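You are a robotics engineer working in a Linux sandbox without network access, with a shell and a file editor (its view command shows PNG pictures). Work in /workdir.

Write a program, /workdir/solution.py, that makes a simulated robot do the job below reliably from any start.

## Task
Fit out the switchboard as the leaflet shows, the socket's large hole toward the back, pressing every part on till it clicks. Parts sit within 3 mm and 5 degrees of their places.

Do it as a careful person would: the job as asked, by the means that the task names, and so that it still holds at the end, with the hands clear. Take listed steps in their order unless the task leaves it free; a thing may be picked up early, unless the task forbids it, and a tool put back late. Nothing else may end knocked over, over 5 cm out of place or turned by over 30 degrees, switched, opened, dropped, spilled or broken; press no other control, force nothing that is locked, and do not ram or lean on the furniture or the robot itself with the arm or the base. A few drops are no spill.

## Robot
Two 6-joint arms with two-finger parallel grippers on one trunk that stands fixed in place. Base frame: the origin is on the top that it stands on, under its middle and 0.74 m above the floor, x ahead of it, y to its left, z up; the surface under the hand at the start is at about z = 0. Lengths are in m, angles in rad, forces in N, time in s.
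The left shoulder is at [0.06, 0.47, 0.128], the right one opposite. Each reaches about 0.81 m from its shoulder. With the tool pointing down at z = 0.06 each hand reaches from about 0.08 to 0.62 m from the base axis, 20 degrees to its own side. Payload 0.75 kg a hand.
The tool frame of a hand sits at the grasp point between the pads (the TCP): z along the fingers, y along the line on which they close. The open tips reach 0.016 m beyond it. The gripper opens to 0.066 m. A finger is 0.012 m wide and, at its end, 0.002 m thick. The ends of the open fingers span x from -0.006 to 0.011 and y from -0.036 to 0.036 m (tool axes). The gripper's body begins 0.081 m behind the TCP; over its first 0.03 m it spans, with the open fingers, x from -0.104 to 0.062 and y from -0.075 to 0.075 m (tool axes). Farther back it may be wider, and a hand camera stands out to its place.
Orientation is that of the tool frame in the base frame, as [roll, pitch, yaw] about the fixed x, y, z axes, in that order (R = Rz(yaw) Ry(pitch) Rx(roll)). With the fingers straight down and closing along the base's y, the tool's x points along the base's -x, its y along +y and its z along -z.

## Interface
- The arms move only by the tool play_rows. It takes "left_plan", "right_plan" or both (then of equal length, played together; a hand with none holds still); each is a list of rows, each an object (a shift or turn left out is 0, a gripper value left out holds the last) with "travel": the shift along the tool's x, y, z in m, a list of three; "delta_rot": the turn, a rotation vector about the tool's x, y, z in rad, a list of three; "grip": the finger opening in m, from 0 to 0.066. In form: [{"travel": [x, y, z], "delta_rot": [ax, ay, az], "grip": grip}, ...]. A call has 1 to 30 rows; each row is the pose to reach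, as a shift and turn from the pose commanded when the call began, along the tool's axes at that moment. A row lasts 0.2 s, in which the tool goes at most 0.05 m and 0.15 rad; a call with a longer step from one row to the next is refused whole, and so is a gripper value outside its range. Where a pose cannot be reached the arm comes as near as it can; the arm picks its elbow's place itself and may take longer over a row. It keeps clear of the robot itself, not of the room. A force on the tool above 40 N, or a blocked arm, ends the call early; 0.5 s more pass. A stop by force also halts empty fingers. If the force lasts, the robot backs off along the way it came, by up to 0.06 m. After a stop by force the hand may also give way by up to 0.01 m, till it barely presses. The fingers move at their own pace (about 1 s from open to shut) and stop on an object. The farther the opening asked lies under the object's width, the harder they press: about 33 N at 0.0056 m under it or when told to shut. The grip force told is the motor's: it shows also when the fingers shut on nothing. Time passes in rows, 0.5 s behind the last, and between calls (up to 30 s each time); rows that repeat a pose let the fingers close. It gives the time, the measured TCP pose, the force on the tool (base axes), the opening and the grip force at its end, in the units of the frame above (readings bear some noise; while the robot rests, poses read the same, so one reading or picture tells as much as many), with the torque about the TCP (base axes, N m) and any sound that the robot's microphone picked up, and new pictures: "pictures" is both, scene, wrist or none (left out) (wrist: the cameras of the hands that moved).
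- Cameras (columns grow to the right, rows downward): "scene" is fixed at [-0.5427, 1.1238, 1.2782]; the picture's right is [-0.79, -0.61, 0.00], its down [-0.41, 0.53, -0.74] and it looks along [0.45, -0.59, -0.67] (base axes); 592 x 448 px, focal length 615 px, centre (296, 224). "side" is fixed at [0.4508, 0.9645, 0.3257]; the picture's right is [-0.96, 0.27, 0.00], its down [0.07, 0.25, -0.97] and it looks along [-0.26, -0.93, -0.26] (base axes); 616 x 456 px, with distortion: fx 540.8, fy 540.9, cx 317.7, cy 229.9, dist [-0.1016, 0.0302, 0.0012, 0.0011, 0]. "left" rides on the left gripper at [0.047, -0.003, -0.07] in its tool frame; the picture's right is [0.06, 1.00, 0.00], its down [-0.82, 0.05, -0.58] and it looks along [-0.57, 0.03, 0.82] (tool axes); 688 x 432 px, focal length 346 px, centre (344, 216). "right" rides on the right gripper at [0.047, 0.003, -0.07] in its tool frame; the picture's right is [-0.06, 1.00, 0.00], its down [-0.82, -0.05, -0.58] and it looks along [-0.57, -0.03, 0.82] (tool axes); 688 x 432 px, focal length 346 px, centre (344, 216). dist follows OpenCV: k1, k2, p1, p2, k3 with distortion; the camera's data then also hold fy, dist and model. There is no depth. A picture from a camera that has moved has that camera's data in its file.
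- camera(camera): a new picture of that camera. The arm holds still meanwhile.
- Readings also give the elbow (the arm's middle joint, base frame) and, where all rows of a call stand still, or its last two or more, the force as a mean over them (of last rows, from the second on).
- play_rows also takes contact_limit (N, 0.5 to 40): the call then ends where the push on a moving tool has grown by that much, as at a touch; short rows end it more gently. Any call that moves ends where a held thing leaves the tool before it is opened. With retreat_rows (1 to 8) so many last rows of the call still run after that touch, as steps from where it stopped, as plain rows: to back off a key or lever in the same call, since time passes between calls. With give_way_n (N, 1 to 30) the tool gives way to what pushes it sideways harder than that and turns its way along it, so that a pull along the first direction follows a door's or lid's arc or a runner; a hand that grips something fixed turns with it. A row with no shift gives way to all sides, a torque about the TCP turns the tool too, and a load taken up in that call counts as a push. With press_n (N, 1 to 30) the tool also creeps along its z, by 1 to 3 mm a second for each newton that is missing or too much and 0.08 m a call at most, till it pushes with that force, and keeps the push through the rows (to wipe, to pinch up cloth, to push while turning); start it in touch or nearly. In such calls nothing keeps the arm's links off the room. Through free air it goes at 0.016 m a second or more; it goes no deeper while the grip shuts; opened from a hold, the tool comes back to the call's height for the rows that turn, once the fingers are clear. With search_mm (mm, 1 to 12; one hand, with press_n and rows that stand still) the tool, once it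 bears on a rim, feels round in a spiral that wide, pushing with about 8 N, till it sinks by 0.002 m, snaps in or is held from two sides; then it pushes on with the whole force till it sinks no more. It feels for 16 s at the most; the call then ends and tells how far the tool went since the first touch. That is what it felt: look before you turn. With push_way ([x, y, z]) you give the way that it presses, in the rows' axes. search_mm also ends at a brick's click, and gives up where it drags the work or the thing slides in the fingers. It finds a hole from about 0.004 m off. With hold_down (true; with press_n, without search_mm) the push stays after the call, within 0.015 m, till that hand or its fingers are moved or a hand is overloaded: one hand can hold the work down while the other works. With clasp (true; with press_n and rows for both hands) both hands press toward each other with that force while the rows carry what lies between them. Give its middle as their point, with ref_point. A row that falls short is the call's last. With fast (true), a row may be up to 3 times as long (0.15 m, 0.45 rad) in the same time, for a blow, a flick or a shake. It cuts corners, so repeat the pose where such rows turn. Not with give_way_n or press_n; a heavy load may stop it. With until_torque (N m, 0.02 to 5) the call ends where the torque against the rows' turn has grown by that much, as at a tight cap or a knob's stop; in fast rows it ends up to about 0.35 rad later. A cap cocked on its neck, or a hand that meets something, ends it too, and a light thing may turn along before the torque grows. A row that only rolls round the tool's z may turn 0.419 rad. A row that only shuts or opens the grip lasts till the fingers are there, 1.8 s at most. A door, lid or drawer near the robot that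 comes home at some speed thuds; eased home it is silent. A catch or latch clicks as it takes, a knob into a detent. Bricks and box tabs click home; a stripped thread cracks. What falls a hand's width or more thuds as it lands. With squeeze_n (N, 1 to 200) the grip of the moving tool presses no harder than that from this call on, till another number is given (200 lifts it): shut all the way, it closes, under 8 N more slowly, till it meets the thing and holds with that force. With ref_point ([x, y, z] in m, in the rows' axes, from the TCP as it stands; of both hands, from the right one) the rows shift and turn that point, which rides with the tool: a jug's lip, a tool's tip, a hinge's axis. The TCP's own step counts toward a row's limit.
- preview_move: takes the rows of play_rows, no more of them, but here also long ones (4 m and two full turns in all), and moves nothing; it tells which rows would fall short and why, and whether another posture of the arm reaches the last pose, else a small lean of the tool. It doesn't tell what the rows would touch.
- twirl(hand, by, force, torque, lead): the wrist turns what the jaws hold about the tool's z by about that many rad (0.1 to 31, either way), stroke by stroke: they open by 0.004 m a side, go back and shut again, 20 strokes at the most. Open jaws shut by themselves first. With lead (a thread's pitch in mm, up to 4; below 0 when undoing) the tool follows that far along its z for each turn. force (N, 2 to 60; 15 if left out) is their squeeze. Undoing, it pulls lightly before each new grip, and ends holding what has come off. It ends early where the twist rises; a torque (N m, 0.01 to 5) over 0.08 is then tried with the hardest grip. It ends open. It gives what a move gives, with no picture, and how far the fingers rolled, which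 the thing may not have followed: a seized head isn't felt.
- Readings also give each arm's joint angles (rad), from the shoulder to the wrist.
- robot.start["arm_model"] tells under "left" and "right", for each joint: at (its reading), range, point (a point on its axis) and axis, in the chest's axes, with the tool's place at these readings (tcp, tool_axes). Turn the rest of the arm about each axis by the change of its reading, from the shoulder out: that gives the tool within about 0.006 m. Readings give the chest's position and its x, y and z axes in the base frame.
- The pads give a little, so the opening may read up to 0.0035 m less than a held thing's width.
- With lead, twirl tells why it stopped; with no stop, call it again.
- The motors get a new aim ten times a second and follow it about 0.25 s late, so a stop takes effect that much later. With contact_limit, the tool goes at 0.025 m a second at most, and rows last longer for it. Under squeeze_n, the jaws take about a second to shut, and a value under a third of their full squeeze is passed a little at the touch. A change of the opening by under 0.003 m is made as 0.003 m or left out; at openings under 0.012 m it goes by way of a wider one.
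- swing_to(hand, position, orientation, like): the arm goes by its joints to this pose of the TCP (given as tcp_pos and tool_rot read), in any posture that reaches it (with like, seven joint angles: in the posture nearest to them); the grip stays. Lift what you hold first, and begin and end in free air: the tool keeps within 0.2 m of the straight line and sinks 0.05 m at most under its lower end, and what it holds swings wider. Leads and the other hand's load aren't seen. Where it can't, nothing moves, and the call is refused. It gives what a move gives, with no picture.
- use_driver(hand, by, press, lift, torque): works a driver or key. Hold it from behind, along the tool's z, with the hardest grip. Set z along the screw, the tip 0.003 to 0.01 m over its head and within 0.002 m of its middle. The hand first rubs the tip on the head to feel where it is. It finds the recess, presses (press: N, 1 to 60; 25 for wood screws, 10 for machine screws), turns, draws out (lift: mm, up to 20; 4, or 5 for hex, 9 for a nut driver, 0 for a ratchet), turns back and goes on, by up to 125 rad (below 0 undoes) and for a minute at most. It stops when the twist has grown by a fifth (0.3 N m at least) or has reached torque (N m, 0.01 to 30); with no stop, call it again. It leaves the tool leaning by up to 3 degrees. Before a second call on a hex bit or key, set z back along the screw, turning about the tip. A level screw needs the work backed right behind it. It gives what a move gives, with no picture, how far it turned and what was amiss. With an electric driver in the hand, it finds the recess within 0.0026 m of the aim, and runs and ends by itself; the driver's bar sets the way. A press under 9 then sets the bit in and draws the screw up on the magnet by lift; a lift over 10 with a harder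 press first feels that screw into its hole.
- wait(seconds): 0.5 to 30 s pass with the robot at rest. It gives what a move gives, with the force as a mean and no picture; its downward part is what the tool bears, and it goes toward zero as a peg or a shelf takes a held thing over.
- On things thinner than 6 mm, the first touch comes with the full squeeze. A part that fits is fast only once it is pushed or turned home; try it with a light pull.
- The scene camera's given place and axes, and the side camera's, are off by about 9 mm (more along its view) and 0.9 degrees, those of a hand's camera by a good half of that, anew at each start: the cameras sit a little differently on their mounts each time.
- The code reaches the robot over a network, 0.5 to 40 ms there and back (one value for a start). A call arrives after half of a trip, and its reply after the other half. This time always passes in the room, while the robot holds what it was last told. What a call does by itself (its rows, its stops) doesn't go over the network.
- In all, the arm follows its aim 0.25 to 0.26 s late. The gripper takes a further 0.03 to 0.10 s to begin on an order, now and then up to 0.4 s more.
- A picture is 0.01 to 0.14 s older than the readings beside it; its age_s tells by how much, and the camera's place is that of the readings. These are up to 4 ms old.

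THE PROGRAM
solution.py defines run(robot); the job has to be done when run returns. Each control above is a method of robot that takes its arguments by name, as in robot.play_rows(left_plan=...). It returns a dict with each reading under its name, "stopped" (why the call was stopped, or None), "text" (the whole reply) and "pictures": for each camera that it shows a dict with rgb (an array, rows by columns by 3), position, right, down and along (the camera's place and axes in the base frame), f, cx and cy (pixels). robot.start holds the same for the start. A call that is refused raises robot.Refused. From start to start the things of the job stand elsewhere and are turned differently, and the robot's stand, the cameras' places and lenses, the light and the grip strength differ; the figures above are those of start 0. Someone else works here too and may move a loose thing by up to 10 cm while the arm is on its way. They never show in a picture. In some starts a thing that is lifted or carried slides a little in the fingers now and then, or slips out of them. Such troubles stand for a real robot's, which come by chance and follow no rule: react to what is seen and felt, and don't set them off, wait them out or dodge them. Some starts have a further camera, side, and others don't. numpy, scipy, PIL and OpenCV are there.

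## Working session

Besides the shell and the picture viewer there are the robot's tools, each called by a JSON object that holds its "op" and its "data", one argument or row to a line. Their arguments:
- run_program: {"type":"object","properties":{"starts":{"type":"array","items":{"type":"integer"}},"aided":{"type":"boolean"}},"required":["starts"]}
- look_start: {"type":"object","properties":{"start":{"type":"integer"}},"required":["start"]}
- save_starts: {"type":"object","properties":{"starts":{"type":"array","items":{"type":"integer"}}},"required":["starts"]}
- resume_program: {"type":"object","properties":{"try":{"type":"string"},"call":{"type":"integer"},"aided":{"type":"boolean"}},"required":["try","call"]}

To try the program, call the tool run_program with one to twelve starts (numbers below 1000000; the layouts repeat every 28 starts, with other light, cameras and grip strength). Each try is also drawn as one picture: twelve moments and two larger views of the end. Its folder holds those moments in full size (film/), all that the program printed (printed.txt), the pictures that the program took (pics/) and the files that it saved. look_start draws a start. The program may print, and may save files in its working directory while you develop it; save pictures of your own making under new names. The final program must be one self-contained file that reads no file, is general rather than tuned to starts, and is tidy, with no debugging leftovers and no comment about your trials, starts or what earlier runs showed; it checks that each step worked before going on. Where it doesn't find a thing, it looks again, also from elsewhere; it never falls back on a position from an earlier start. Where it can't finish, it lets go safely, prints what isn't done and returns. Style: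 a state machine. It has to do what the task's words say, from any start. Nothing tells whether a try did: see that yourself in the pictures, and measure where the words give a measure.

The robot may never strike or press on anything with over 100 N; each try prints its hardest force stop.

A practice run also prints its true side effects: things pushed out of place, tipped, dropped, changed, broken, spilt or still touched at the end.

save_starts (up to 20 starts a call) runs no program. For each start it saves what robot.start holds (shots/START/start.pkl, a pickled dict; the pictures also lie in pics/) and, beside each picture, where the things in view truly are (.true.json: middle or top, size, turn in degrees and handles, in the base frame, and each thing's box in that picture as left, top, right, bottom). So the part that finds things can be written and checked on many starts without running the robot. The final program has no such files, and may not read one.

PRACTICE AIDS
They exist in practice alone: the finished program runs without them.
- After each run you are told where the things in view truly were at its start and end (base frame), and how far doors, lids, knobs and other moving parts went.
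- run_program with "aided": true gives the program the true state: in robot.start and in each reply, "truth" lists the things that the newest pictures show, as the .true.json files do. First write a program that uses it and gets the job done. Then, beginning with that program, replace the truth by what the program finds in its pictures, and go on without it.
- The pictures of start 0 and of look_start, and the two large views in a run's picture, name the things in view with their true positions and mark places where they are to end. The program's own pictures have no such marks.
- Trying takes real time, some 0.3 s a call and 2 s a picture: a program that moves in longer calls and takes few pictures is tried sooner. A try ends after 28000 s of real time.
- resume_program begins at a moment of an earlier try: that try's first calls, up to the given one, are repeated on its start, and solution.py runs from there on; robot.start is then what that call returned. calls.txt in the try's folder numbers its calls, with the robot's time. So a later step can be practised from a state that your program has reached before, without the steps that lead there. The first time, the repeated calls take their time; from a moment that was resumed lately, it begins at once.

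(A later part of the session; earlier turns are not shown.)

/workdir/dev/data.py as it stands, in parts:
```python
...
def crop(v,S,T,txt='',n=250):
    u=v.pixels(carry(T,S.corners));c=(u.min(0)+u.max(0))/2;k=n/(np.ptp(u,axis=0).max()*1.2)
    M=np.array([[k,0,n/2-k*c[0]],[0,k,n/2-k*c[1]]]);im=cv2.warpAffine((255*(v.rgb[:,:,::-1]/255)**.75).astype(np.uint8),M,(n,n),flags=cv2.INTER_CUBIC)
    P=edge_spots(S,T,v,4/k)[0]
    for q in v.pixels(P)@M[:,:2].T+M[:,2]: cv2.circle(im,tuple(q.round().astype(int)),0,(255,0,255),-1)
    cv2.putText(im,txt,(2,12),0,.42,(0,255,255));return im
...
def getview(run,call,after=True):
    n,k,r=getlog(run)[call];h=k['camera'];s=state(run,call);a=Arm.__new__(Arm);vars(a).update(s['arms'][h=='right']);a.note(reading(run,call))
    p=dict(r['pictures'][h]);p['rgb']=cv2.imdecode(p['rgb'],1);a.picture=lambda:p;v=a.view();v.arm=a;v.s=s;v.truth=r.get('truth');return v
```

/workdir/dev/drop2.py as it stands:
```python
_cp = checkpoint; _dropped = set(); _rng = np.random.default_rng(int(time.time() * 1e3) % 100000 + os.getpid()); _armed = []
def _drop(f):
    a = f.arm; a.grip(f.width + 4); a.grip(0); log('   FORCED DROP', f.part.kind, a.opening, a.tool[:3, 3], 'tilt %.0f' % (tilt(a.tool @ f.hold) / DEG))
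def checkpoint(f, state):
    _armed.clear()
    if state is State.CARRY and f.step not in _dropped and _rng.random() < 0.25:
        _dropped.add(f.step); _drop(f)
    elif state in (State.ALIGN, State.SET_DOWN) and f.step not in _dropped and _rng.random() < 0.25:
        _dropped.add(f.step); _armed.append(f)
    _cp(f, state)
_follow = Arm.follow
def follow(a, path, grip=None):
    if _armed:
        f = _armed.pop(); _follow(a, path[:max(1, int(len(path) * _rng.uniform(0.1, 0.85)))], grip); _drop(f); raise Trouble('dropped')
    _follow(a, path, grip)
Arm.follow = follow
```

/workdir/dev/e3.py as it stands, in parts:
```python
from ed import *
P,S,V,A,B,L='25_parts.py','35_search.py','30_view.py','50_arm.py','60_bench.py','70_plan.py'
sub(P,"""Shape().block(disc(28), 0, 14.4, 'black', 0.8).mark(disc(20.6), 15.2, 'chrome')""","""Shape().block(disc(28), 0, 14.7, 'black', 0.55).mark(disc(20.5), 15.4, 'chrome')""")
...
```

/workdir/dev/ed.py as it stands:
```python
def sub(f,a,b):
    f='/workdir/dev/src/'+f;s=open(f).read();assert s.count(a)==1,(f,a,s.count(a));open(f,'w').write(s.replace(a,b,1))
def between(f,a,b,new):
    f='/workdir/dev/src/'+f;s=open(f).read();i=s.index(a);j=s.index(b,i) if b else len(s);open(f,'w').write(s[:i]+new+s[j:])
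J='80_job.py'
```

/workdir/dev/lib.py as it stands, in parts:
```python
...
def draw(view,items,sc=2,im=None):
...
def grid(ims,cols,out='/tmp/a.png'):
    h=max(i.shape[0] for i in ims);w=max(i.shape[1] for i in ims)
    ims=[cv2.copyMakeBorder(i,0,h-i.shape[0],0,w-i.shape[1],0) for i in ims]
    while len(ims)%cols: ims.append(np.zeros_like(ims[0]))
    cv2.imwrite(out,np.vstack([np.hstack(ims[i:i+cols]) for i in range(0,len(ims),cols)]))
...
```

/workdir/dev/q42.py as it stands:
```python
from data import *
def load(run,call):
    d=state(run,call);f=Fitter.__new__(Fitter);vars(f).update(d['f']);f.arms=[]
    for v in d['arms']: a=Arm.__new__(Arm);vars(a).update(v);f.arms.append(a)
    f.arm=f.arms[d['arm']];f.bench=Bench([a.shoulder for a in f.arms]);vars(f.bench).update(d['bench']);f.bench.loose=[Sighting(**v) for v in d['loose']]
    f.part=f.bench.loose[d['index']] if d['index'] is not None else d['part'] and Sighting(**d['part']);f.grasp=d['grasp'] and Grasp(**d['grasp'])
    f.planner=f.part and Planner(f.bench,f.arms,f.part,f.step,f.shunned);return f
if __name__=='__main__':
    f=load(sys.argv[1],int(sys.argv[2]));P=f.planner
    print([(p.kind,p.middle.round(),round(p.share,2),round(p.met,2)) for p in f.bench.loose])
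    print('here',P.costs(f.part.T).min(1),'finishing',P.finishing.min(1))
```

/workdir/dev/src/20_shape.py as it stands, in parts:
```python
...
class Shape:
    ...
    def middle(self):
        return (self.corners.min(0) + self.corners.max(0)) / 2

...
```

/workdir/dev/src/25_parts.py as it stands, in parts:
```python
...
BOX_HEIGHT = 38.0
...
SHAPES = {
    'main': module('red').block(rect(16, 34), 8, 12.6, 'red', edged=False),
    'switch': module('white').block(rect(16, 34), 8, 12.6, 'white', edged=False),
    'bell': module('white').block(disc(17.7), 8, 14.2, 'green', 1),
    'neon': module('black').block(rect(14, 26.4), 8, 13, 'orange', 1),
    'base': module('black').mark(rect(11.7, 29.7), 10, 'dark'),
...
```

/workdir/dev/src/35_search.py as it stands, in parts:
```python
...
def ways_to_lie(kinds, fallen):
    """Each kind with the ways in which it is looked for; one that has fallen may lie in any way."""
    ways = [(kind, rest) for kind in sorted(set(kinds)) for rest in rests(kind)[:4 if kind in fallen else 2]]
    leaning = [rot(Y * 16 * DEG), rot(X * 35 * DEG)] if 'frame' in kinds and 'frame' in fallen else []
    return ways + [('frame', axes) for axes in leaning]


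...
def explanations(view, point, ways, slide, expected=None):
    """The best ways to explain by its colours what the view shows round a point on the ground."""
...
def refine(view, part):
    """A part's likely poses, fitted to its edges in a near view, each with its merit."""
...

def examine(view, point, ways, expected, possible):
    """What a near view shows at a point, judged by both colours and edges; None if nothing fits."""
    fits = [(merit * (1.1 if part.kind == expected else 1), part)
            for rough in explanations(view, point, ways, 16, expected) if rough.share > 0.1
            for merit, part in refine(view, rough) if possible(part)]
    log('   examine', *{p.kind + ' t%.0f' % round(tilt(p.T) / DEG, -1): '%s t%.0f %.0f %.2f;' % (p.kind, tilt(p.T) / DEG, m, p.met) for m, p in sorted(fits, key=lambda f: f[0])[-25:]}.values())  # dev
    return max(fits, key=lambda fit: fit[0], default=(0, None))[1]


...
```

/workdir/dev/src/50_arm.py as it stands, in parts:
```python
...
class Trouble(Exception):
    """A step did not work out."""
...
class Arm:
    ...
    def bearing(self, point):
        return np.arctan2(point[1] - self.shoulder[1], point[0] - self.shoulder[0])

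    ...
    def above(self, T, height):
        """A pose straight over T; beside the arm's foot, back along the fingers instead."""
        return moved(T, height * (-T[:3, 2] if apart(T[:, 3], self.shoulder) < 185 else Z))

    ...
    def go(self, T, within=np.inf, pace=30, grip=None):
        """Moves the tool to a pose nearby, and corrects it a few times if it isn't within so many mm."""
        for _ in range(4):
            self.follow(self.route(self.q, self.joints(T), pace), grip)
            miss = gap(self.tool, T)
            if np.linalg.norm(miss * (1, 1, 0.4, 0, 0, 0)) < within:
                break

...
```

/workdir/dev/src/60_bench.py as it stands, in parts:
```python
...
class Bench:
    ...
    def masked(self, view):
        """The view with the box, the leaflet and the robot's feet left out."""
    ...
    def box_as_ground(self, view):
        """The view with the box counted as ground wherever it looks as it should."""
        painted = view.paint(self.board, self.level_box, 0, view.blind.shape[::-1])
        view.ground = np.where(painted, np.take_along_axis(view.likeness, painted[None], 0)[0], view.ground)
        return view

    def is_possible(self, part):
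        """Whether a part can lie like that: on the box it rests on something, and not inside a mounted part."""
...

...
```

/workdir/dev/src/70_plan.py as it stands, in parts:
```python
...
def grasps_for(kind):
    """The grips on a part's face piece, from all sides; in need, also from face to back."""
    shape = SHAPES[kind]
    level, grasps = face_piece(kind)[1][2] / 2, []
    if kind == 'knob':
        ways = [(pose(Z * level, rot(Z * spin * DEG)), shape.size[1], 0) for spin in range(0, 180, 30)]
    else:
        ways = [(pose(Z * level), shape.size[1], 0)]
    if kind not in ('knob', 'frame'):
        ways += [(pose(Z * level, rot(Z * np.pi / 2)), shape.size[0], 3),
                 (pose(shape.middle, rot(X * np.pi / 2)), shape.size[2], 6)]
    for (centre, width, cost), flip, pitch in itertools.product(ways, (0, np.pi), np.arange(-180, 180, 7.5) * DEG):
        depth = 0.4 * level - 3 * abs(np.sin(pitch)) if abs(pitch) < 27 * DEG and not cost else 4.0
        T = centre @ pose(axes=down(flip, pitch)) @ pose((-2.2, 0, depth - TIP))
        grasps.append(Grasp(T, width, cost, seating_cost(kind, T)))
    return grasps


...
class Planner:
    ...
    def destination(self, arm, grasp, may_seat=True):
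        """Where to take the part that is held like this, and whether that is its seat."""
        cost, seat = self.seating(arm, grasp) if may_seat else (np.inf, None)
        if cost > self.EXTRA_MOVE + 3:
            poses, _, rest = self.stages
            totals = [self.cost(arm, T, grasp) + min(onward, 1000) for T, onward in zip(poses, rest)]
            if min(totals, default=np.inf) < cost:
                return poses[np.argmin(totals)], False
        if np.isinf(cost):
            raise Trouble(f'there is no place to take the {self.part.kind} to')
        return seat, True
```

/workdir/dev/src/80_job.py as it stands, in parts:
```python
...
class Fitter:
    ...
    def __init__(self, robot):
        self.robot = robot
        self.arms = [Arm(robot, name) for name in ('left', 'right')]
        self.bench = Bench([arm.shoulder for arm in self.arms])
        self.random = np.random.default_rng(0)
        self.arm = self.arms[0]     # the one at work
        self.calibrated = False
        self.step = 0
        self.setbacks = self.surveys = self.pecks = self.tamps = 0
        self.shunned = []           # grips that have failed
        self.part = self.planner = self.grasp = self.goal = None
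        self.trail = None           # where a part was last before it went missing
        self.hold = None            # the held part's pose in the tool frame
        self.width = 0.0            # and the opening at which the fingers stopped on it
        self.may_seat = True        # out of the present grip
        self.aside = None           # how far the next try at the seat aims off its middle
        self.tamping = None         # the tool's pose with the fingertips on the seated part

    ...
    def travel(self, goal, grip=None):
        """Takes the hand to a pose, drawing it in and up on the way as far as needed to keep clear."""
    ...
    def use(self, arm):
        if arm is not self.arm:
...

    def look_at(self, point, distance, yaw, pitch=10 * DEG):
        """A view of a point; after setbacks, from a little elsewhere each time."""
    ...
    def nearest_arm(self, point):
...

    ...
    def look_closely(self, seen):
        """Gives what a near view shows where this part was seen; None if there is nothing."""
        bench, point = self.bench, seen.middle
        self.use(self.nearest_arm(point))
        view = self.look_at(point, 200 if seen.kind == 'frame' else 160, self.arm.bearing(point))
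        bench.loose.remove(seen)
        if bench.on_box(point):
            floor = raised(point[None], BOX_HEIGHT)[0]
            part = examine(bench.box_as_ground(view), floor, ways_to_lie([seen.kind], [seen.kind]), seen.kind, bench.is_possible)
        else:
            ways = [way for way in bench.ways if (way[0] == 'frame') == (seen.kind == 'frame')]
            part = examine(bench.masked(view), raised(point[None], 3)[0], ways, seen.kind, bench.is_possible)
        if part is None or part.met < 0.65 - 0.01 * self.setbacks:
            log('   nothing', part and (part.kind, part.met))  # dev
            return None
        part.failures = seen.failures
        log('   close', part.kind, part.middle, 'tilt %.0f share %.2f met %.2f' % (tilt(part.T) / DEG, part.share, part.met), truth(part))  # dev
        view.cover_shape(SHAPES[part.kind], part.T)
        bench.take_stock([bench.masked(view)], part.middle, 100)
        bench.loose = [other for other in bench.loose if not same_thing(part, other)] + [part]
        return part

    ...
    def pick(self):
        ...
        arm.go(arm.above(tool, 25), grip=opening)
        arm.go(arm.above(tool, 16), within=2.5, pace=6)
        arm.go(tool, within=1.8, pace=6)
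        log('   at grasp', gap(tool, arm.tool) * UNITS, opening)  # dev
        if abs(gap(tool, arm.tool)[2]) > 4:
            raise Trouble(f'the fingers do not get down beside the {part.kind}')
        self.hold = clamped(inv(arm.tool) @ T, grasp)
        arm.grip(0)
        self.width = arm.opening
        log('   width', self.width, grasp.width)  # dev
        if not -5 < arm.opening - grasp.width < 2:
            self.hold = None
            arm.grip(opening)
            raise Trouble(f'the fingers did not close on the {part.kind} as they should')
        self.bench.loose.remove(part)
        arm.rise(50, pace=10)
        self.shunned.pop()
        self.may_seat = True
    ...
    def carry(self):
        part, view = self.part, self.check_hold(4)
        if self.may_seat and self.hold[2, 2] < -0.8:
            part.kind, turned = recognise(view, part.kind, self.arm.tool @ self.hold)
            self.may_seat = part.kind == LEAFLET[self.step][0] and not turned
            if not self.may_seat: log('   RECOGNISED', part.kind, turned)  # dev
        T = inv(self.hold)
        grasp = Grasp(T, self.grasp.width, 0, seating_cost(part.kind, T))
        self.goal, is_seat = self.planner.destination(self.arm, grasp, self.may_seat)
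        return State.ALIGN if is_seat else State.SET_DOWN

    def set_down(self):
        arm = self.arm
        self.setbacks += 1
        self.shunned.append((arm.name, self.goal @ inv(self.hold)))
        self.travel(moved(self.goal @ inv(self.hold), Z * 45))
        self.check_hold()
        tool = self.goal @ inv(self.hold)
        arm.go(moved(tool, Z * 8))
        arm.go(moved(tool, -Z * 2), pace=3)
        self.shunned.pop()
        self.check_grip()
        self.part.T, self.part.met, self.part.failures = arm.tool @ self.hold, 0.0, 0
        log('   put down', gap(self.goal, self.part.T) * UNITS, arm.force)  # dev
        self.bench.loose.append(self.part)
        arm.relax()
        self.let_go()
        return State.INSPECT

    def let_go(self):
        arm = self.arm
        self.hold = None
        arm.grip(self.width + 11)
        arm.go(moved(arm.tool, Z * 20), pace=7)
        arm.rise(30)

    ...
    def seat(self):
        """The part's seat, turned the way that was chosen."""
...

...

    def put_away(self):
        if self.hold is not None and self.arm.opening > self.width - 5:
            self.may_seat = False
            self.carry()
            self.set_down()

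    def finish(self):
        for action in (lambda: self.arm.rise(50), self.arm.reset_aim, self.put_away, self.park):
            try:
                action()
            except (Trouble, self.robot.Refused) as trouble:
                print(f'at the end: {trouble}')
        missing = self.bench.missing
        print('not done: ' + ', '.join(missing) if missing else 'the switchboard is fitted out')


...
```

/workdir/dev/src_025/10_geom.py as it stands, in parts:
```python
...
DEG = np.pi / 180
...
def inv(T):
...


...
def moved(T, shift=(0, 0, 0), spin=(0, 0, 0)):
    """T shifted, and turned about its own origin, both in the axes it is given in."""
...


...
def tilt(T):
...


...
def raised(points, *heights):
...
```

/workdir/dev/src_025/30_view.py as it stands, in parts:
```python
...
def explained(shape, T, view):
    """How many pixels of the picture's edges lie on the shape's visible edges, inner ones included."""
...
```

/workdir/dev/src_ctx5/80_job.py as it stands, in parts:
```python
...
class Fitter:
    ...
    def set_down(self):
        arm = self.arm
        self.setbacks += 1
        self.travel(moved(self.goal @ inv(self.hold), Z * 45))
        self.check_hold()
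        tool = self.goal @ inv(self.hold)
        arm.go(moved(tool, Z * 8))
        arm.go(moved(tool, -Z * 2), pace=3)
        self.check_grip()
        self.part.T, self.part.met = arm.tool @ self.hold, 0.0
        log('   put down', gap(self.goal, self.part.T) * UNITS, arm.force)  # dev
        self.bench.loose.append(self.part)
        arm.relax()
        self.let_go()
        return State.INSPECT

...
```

```bash
cd /workdir/dev; python3 - <<'E'
from ed import *
sub('70_plan.py',"""        depth = 0.4 * level - 3 * abs(np.sin(pitch)) if abs(pitch) < 27 * DEG and not cost else 4.0
""","""        from_above = abs(pitch) < 27 * DEG and not cost   # then the tips must stay clear of the box when it is seated
        depth = (0.2 if kind == 'frame' else 0.4) * level - 3 * abs(np.sin(pitch)) if from_above else 4.0
""")
E
cat > q53.py <<'E'
from q42 import *
run='027_start61';ims=[]
for c in (176,217,259,361):
    f=load(run,c-1);b=f.bench;seen=f.part;v=getview(run,c);v=b.box_as_ground(v)
    tr=[t for t in v.truth if 'base' in t['name']][0]
    print(c,'seen',seen.middle.round(),round(tilt(seen.T)/DEG),'true',tr['centre'])
    old=[(m,p) for r in explanations(v,raised(seen.middle[None],BOX_HEIGHT)[0],ways_to_lie([seen.kind],[seen.kind]),16,seen.kind) if r.share>.1 for m,p in refine(v,r) if b.is_possible(p)]
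    new=[(m,p) for m,p in refine(v,seen) if b.is_possible(p)]
    for n,F in (('old',old),('new',new)):
        print('  ',n,[(round(m),p.middle.round(),round(tilt(p.T)/DEG),round(p.share,2),round(p.met,2)) for m,p in sorted(F,key=lambda f:-f[0])[:1]])
    ims.append(draw(getview(run,c),[(SHAPES['base'],p.T,'') for m,p in sorted(old+new,key=lambda f:-f[0])[:1]],1.4))
grid(ims,2)
E
python3 q53.py
```

```text
176 seen [350. -23.  55.] 180 true [0.346, -0.02, 0.049]
   old [(11273, array([345., -38.,  49.]), 101, np.float64(0.25), np.float64(0.61))]
   new [(10435, array([350., -24.,  58.]), 170, np.float64(0.21), np.float64(0.7))]
217 seen [351. -21.  56.] 22 true [0.346, -0.02, 0.049]
   old [(8604, array([347., -39.,  46.]), 103, np.float64(0.24), np.float64(0.53))]
   new []
259 seen [353. -22.  48.] 84 true [0.346, -0.02, 0.049]
   old [(12517, array([347., -36.,  48.]), 149, np.float64(0.29), np.float64(0.57))]
   new [(33703, array([352., -21.,  49.]), 84, np.float64(0.27), np.float64(0.97))]
361 seen [350. -24.  49.] 84 true [0.344, -0.023, 0.048]
   old [(9776, array([333., -33.,  50.]), 148, np.float64(0.23), np.float64(0.5))]
   new [(20527, array([350., -24.,  48.]), 84, np.float64(0.2), np.float64(0.87))]
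```

View /tmp/a.png

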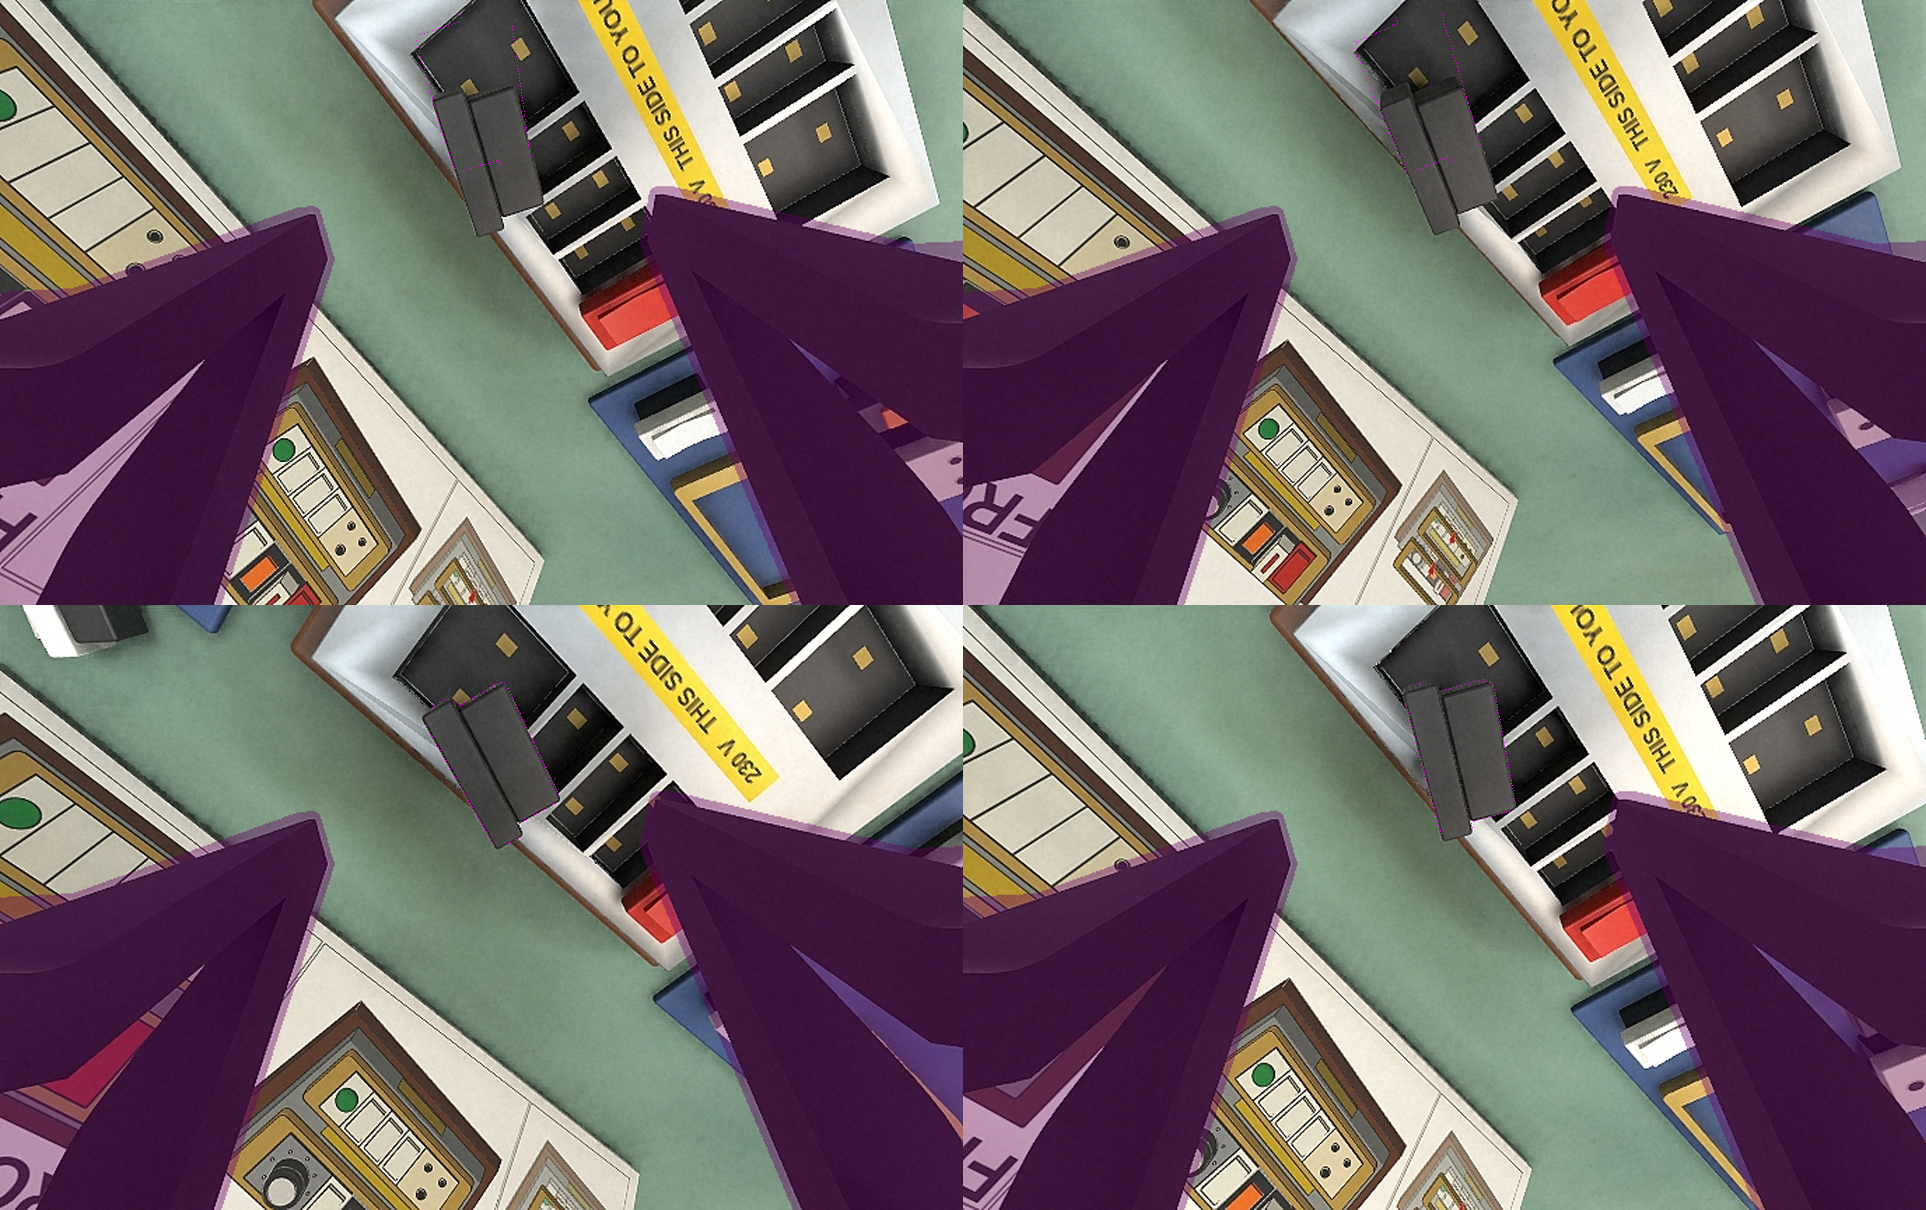

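```bash
cd /workdir/dev; python3 - <<'E'
from ed import *
sub('35_search.py','''def examine(view, point, ways, expected, possible):
    """What a near view shows at a point, judged by both colours and edges; None if nothing fits."""
    fits = [(merit * (1.1 if part.kind == expected else 1), part)
            for rough in explanations(view, point, ways, 16, expected) if rough.share > 0.1
            for merit, part in refine(view, rough) if possible(part)]
''','''def examine(view, point, ways, seen, possible):
    """What a near view shows at the point where a part was seen, judged by both colours and edges;
    None if nothing fits."""
    fits = [(merit * (1.1 if part.kind == seen.kind else 1), part)
            for rough in [seen, *explanations(view, point, ways, 16, seen.kind)] if rough.share > 0.1
            for merit, part in refine(view, rough) if possible(part)]
''')
sub(J,"ways_to_lie([seen.kind], [seen.kind]), seen.kind, bench.is_possible","ways_to_lie([seen.kind], [seen.kind]), seen, bench.is_possible")
sub(J,"ways, seen.kind, bench.is_possible","ways, seen, bench.is_possible")
E
L=$(grep -n "no place to take" ../runs/027_start57/notes.txt | head -1 | cut -d: -f1); sed -n "$((L-32)),$((L+12))p" ../runs/027_start57/notes.txt | grep -v "examine" | cut -c1-200; grep -B12 "did not close" ../runs/027_start57/notes.txt | grep "close\|second\|at grasp\|width\|plan" | head -12| cut -c1-200
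```

```text
[502]    push 0 [ 0.4 -0.2  3.3  0.4 -0.1 -0.1] [ 0.9  1.7 12.6]
[503]    push 4 [ 0.4 -0.2  3.   0.4 -0.1 -0.1] [ 0.3  0.  15.2]
[504]    push 8 [ 0.4 -0.3  2.9  0.4 -0.1 -0.1] [-1.6 -2.8 15.7]
[505]    heard snap
[505]    push 12 [ 0.8 -0.  -1.   0.2 -0.1 -0.1] [ 0.4  0.9 15.2]
[509] == VERIFY 7 switch right t=900 wall=1203
[511]    box [ 0.1  0.1  0.2 -0.1 -0.1  0. ] 0.91
[511]    seated [ 0.1  0.1 -0.7 -0.  -0.  -0.1] 0.92 | true switch [-7.  -0.2  0.1] t0 y-92
[511] == CHOOSE 7 switch right t=0 wall=1206
[511] == INSPECT 8 switch right t=0 wall=1206
[516]    close switch [239.4 429.3  10.8] tilt 84 share 0.54 met 0.80 | true switch [-4.4 -3.3  2.2] t104 y84
[516] == PLAN 8 switch left t=0 wall=1217
[516]    plan cost 46.9 (here 7.7, direct inf)
[517] == PICK 8 switch left t=923 wall=1239
[519]    second look [ 0.6  0.6 -1.6  1.8 -2.   0.1] 0.81
[522]    at grasp [ 0.  -0.1  3.9 -0.1 -0.2 -0.8] 41.6
[523]    width 31.0 27.6
[524] TROUBLE the fingers did not close on the switch as they should
[524] == RECOVER 8 switch left t=931 wall=1249
[526] == CHOOSE 8 switch left t=934 wall=1251
[526] == INSPECT 8 switch left t=934 wall=1251
[529]    close switch [239.7 431.5  10.7] tilt 84 share 0.63 met 0.82 | true switch [-3.7 -3.5  2.3] t103 y86
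[529] == PLAN 8 switch left t=0 wall=1255
[529]    plan cost 46.2 (here 11.0, direct inf)
[530] == PICK 8 switch left t=947 wall=1275
[532]    second look [-0.6 -3.3  0.1 -4.6  0.2  0.1] 0.70
[535]    at grasp [-0.5 -0.4 -0.5  0.1  0.  -0. ] 59.0
[536]    width 43.9 45.0
[537] == CARRY 8 switch left t=959 wall=1286
[538]    hold [  0.8  -0.   -0.    0.  -16.1  -0. ] 0.89 | true switch [-3.1 -0.4  1.3] t103 y87
[538] TROUBLE there is no place to take the switch to
[538] == RECOVER 8 switch left t=0 wall=1287
[541]    heard thud
[542]    FORCED DROP switch 0.0 [235.3 392.8 109.1] tilt 105
[542] == CARRY 8 switch left t=965 wall=1294
[542] TROUBLE the switch has left the fingers
[542] == RECOVER 8 switch left t=965 wall=1294
[544]    LOST at [235.3 392.8 109.1]
[544] == SEARCH 8 switch left t=968 wall=1297
[552]    loose frame(363,302 t1 0.54) frame(387,-363 t5 0.63) bell(257,-178 t5 0.62) knob(215,-378 t24 0.78) carrier(263,158 t0 0.59)
[552] == SEARCH_BOX 8 switch left t=0 wall=1314
[555]    box [ 0.2  0.1  0.5 -0.3  0.6 -0.2] 0.82
[555]    strays []
[392]    close switch [238.4 425.6  10.5] tilt 84 share 0.56 met 0.83 | true switch [-4.4 -2.6  2.5] t103 y82
[392]    plan cost 46.5 (here 8.0, direct inf)
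[395]    second look [ 1.3  0.4 -0.8 -0.4  0.1  0.2] 0.68
[398]    at grasp [ 0.4  0.4  2.1  0.1 -0.1 -0.1] 41.6
[399]    width 30.700000000000003 27.6
[400] TROUBLE the fingers did not close on the switch as they should
[405]    close switch [239.8 427.2  10.5] tilt 84 share 0.60 met 0.83 | true switch [-4.8 -3.2  2.5] t104 y82
[405]    plan cost 48.0 (here 8.2, direct inf)
[408]    second look [-0.1  0.4 -0.9  0.2  1.8  0.7] 0.72
[411]    at grasp [ 0.   0.4  3.7 -0.4  0.  -0.8] 41.6
[412]    width 31.0 27.6
[413] TROUBLE the fingers did not close on the switch as they should
```

```bash
cd /workdir/dev; cat > q54.py <<'E'
from q42 import *
run=sys.argv[1];ims=[]
for c in map(int,sys.argv[2:]):
    f=load(run,c-1);b=f.bench;seen=f.part;v=b.masked(getview(run,c))
    ways=[w for w in b.ways if w[0]!='frame']
    F=[(m,p) for r in [seen,*explanations(v,raised(seen.middle[None],3)[0],ways,16,seen.kind)] if r.share>.1 for m,p in refine(v,r)]
    F=sorted(F,key=lambda f:-f[0]);U={}
    for m,p in F: U.setdefault((p.kind,round(tilt(p.T)/DEG/4)),(m,p))
    print(c,[(p.kind,round(m),round(tilt(p.T)/DEG),'%.2f %.2f z%.0f'%(p.share,p.met,p.middle[2]),round(explained(SHAPES[p.kind],p.T,v))) for m,p in list(U.values())[:5]])
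    ims+=[crop(v,SHAPES[p.kind],p.T,'%d t%.0f'%(c,tilt(p.T)/DEG),330) for m,p in list(U.values())[:4]];ims+=[ims[-1]*0]*(-len(ims)%4)
grid(ims,4)
E
python3 q54.py 027_start57 392 405 516
```

```text
392 [('switch', 40877, 84, '0.56 0.83 z11', 334), ('switch', 36471, 89, '0.56 0.85 z9', 335), ('switch', 33725, 90, '0.55 0.83 z10', 313), ('switch', 32734, 103, '0.48 0.71 z12', 414), ('switch', 29364, 95, '0.54 0.72 z11', 322)]
405 [('switch', 46150, 84, '0.59 0.83 z10', 341), ('switch', 41758, 88, '0.61 0.88 z8', 326), ('switch', 38497, 91, '0.59 0.84 z9', 320), ('switch', 34682, 97, '0.58 0.73 z11', 338), ('bell', 25875, 84, '0.43 0.65 z11', 356)]
516 [('switch', 41884, 84, '0.54 0.82 z10', 333), ('switch', 38962, 87, '0.55 0.91 z9', 319), ('switch', 36776, 98, '0.51 0.83 z12', 361), ('switch', 34473, 91, '0.52 0.86 z9', 319), ('bell', 23836, 84, '0.39 0.65 z12', 357)]
```

View /tmp/a.png

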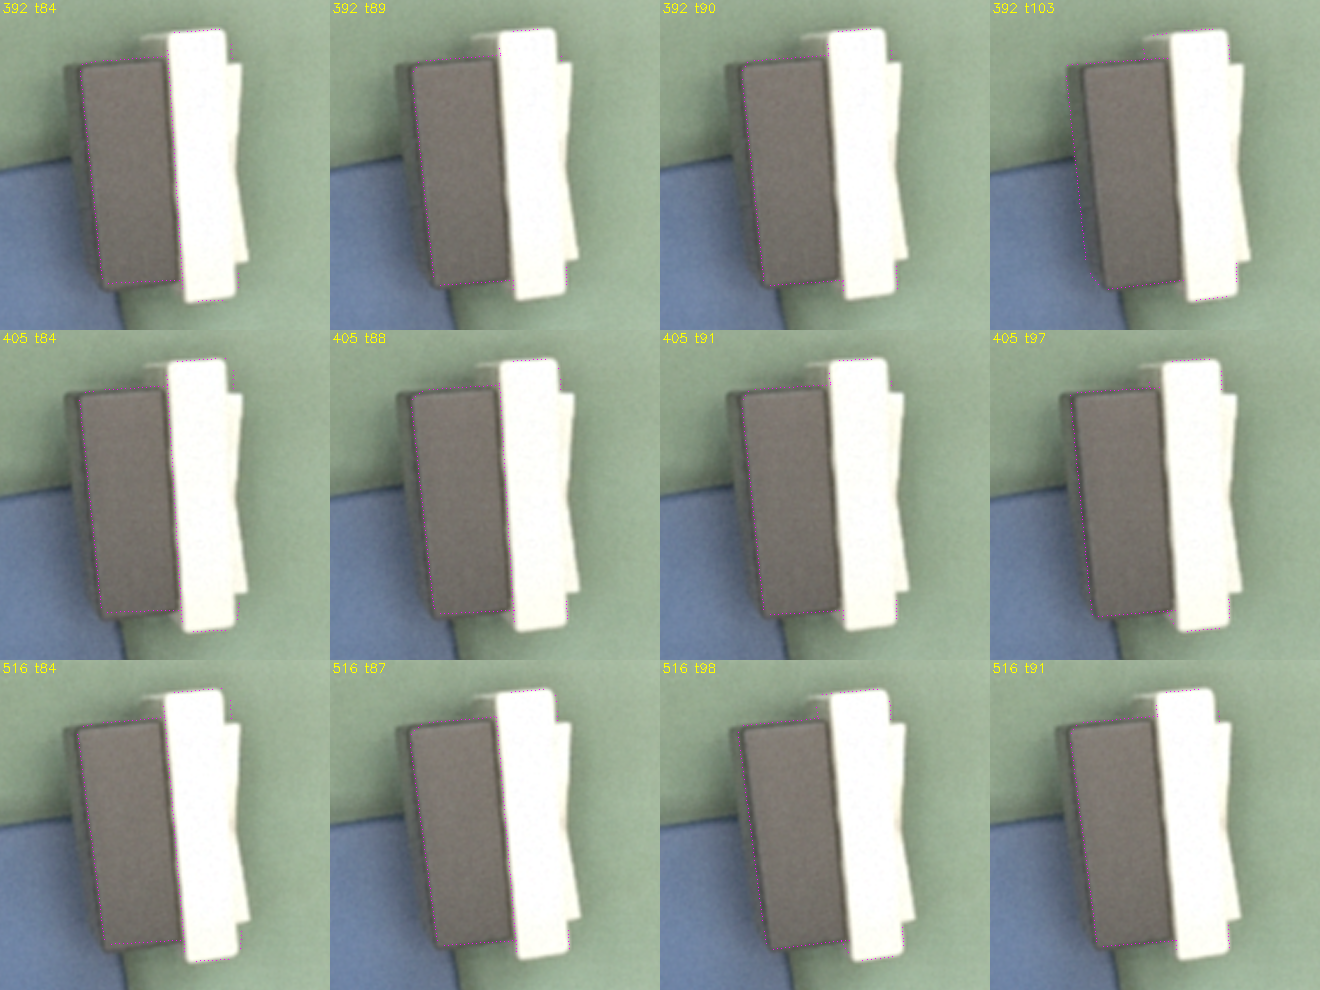

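```bash
cd /workdir/dev; python3 - <<'E'
from ed import *
sub('70_plan.py','''        """Where to take the part that is held like this, and whether that is its seat."""''','''        """Where to take the part that is held like this (None if no place will do), and whether that is its seat."""''')
sub('70_plan.py','''        if np.isinf(cost):
            raise Trouble(f'there is no place to take the {self.part.kind} to')
        return seat, True
''','''        return (None, False) if np.isinf(cost) else (seat, True)
''')
sub(J,'''        self.goal, is_seat = self.planner.destination(self.arm, grasp, self.may_seat)
''','''        self.goal, is_seat = self.planner.destination(self.arm, grasp, self.may_seat)
        if self.goal is None:
            self.goal, part.failures = self.picked_at @ self.hold, part.failures + 1
        else:
            part.failures = 0
''')
sub(J,"self.part.T, self.part.met, self.part.failures = arm.tool @ self.hold, 0.0, 0","self.part.T, self.part.met = arm.tool @ self.hold, 0.0")
sub(J,"self.travel(moved(self.goal @ inv(self.hold), Z * 45))","self.travel(arm.above(self.goal @ inv(self.hold), 45))")
sub(J,"arm.go(moved(tool, Z * 8))","arm.go(arm.above(tool, 8))")
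sub(J,"arm.go(moved(arm.tool, Z * 20), pace=7)","arm.go(arm.above(arm.tool, 20), pace=7)")
sub(J,"""        self.width = 0.0            # and the opening at which the fingers stopped on it
""","""        self.width = 0.0            # the opening at which the fingers stopped on it
        self.picked_at = None       # and where the tool was then
""")
sub(J,"        self.width = arm.opening\n","        self.width, self.picked_at = arm.opening, arm.tool\n")
sub(J,'''    def put_away(self):
        if self.hold is not None and self.arm.opening > self.width - 5:
            self.may_seat = False
            self.carry()
            self.set_down()
''','''    def put_back(self):
        if self.hold is not None and self.arm.opening > self.width - 5:
            self.goal = self.picked_at @ self.hold
            self.set_down()
''')
sub(J,"self.put_away, self.park","self.put_back, self.park")
sub(J,'''        """Gives what a near view shows where this part was seen; None if there is nothing."""
        bench, point = self.bench, seen.middle
        self.use(self.nearest_arm(point))
        view = self.look_at(point, 200 if seen.kind == 'frame' else 160, self.arm.bearing(point))
''','''        """Gives what a near view shows where this part was seen; None if there is nothing.
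        After a failure with the part, the view is from another side."""
        bench, point, yaw = self.bench, seen.middle, (0, 70, -70)[seen.failures % 3] * DEG
        self.use(self.nearest_arm(point))
        view = self.look_at(point, 200 if seen.kind == 'frame' else 160, self.arm.bearing(point) + yaw)
''')
E
python3 build.py drop2.py; python3 lint.py; cat rec.py | head -80
```

```text
# ---- development only ----
import pickle, time, traceback, os, copy
UNITS = np.array([1, 1, 1, 57.3, 57.3, 57.3])
NAMES={'red main switch':'main','white switch module':'switch','green bell push':'bell','orange neon indicator':'neon','black fuse base':'base','grey fan regulator':'regulator','three pin socket module':'socket','black regulator knob':'knob','china fuse carrier':'carrier','gold cover frame':'frame'}
RESUME = None
STOP_AT = lambda f, s: time.time() - T0 > 4200
class Recorder:
    def __init__(s, robot):
        s._r = robot; s.start = robot.start; s.Refused = robot.Refused; s.last = robot.start; s.seen = robot.start.get('truth', [])
        s._f = open('log.pkl', 'wb'); s.n = 0; s.base = 0; s.put('start', {}, robot.start)
    def put(s, name, k, r):
        r = dict(r)
        if 'pictures' in r: r['pictures'] = {c: {**p, 'rgb': cv2.imencode('.png', p['rgb'])[1]} for c, p in r['pictures'].items() if c in ('left', 'right')}
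        r['wall'] = time.time(); r['call'] = s.base + s.n; pickle.dump((name, k, r), s._f); s._f.flush(); s.n += 1
    def __getattr__(s, name):
        def call(**k):
            r = getattr(s._r, name)(**k)
            if name != 'preview_move': s.put(name, k, r); s.last = r
            if r.get('truth'): s.seen = r['truth']
            return r
        return call
_log = None
def log(*a):
    global _log
    if _log is None: _log = open('notes.txt', 'w'); np.set_printoptions(suppress=True, linewidth=200, precision=1)
    _print('[%d]' % (REC.base + REC.n - 1), *a, file=_log, flush=True)
_print = print
def truth(part):
    c = [t for t in REC.seen if t['name'] in NAMES]
    if not c: return ''
    t = min(c, key=lambda t: np.linalg.norm(np.array(t['centre']) * 1e3 - part.middle))
    return '| true %s %s t%d y%d' % (NAMES[t['name']], np.array(t['centre']) * 1e3 - part.middle, t['tilt'], t['yaw'])
T0 = time.time()
def checkpoint(f, state):
    log('==', state.name, f.step, LEAFLET[f.step][0], f.arm.name, 't=%.0f wall=%.0f' % (REC.last.get('t', 0), time.time() - T0))
    os.makedirs('states', exist_ok=True)
    d = {k: v for k, v in vars(f).items() if k not in ('robot', 'arms', 'arm', 'bench', 'part', 'planner', 'grasp')}
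    pickle.dump(dict(state=state.name, f=d, arms=[{k: v for k, v in vars(a).items() if k != 'robot'} for a in f.arms], arm=f.arms.index(f.arm),
        bench={k: v for k, v in vars(f.bench).items() if k != 'loose'}, loose=[vars(p) for p in f.bench.loose], part=f.part and vars(f.part),
        index=f.bench.loose.index(f.part) if f.part in f.bench.loose else None, grasp=f.grasp and vars(f.grasp)), open('states/%d_%s.pkl' % (REC.base + REC.n - 1, state.name), 'wb'))
    if STOP_AT and STOP_AT(f, state): raise KeyboardInterrupt
def restore(robot, path):
    d = pickle.load(open(path, 'rb')); f = Fitter.__new__(Fitter); f.robot = robot; vars(f).update(d['f']); f.arms = []
    for v in d['arms']: a = Arm.__new__(Arm); vars(a).update(v); a.robot = robot; f.arms.append(a)
    f.arm = f.arms[d['arm']]; f.bench = Bench([a.shoulder for a in f.arms]); vars(f.bench).update(d['bench']); f.bench.loose = [Sighting(**v) for v in d['loose']]
    f.part = f.bench.loose[d['index']] if d['index'] is not None else d['part'] and Sighting(**d['part']); f.grasp = d['grasp'] and Grasp(**d['grasp'])
    f.planner = f.part and Planner(f.bench, f.arms, f.part, f.step, f.shunned)
    return f, State[d['state']]
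def run(robot):
    global REC
    REC = Recorder(robot)
    try:
        if RESUME:
            REC.base = int(os.path.basename(RESUME).split('_')[0]); f, state = restore(REC, RESUME); resumed(f, state)
        else: main(REC)
    except KeyboardInterrupt: pass
    except Exception:
        log(traceback.format_exc()); print(traceback.format_exc()[-600:])
def resumed(f, state): f.run(state)
def moves(*a):
    with open('moves.pkl', 'ab') as f: pickle.dump((REC.base + REC.n - 1, *a), f)
```

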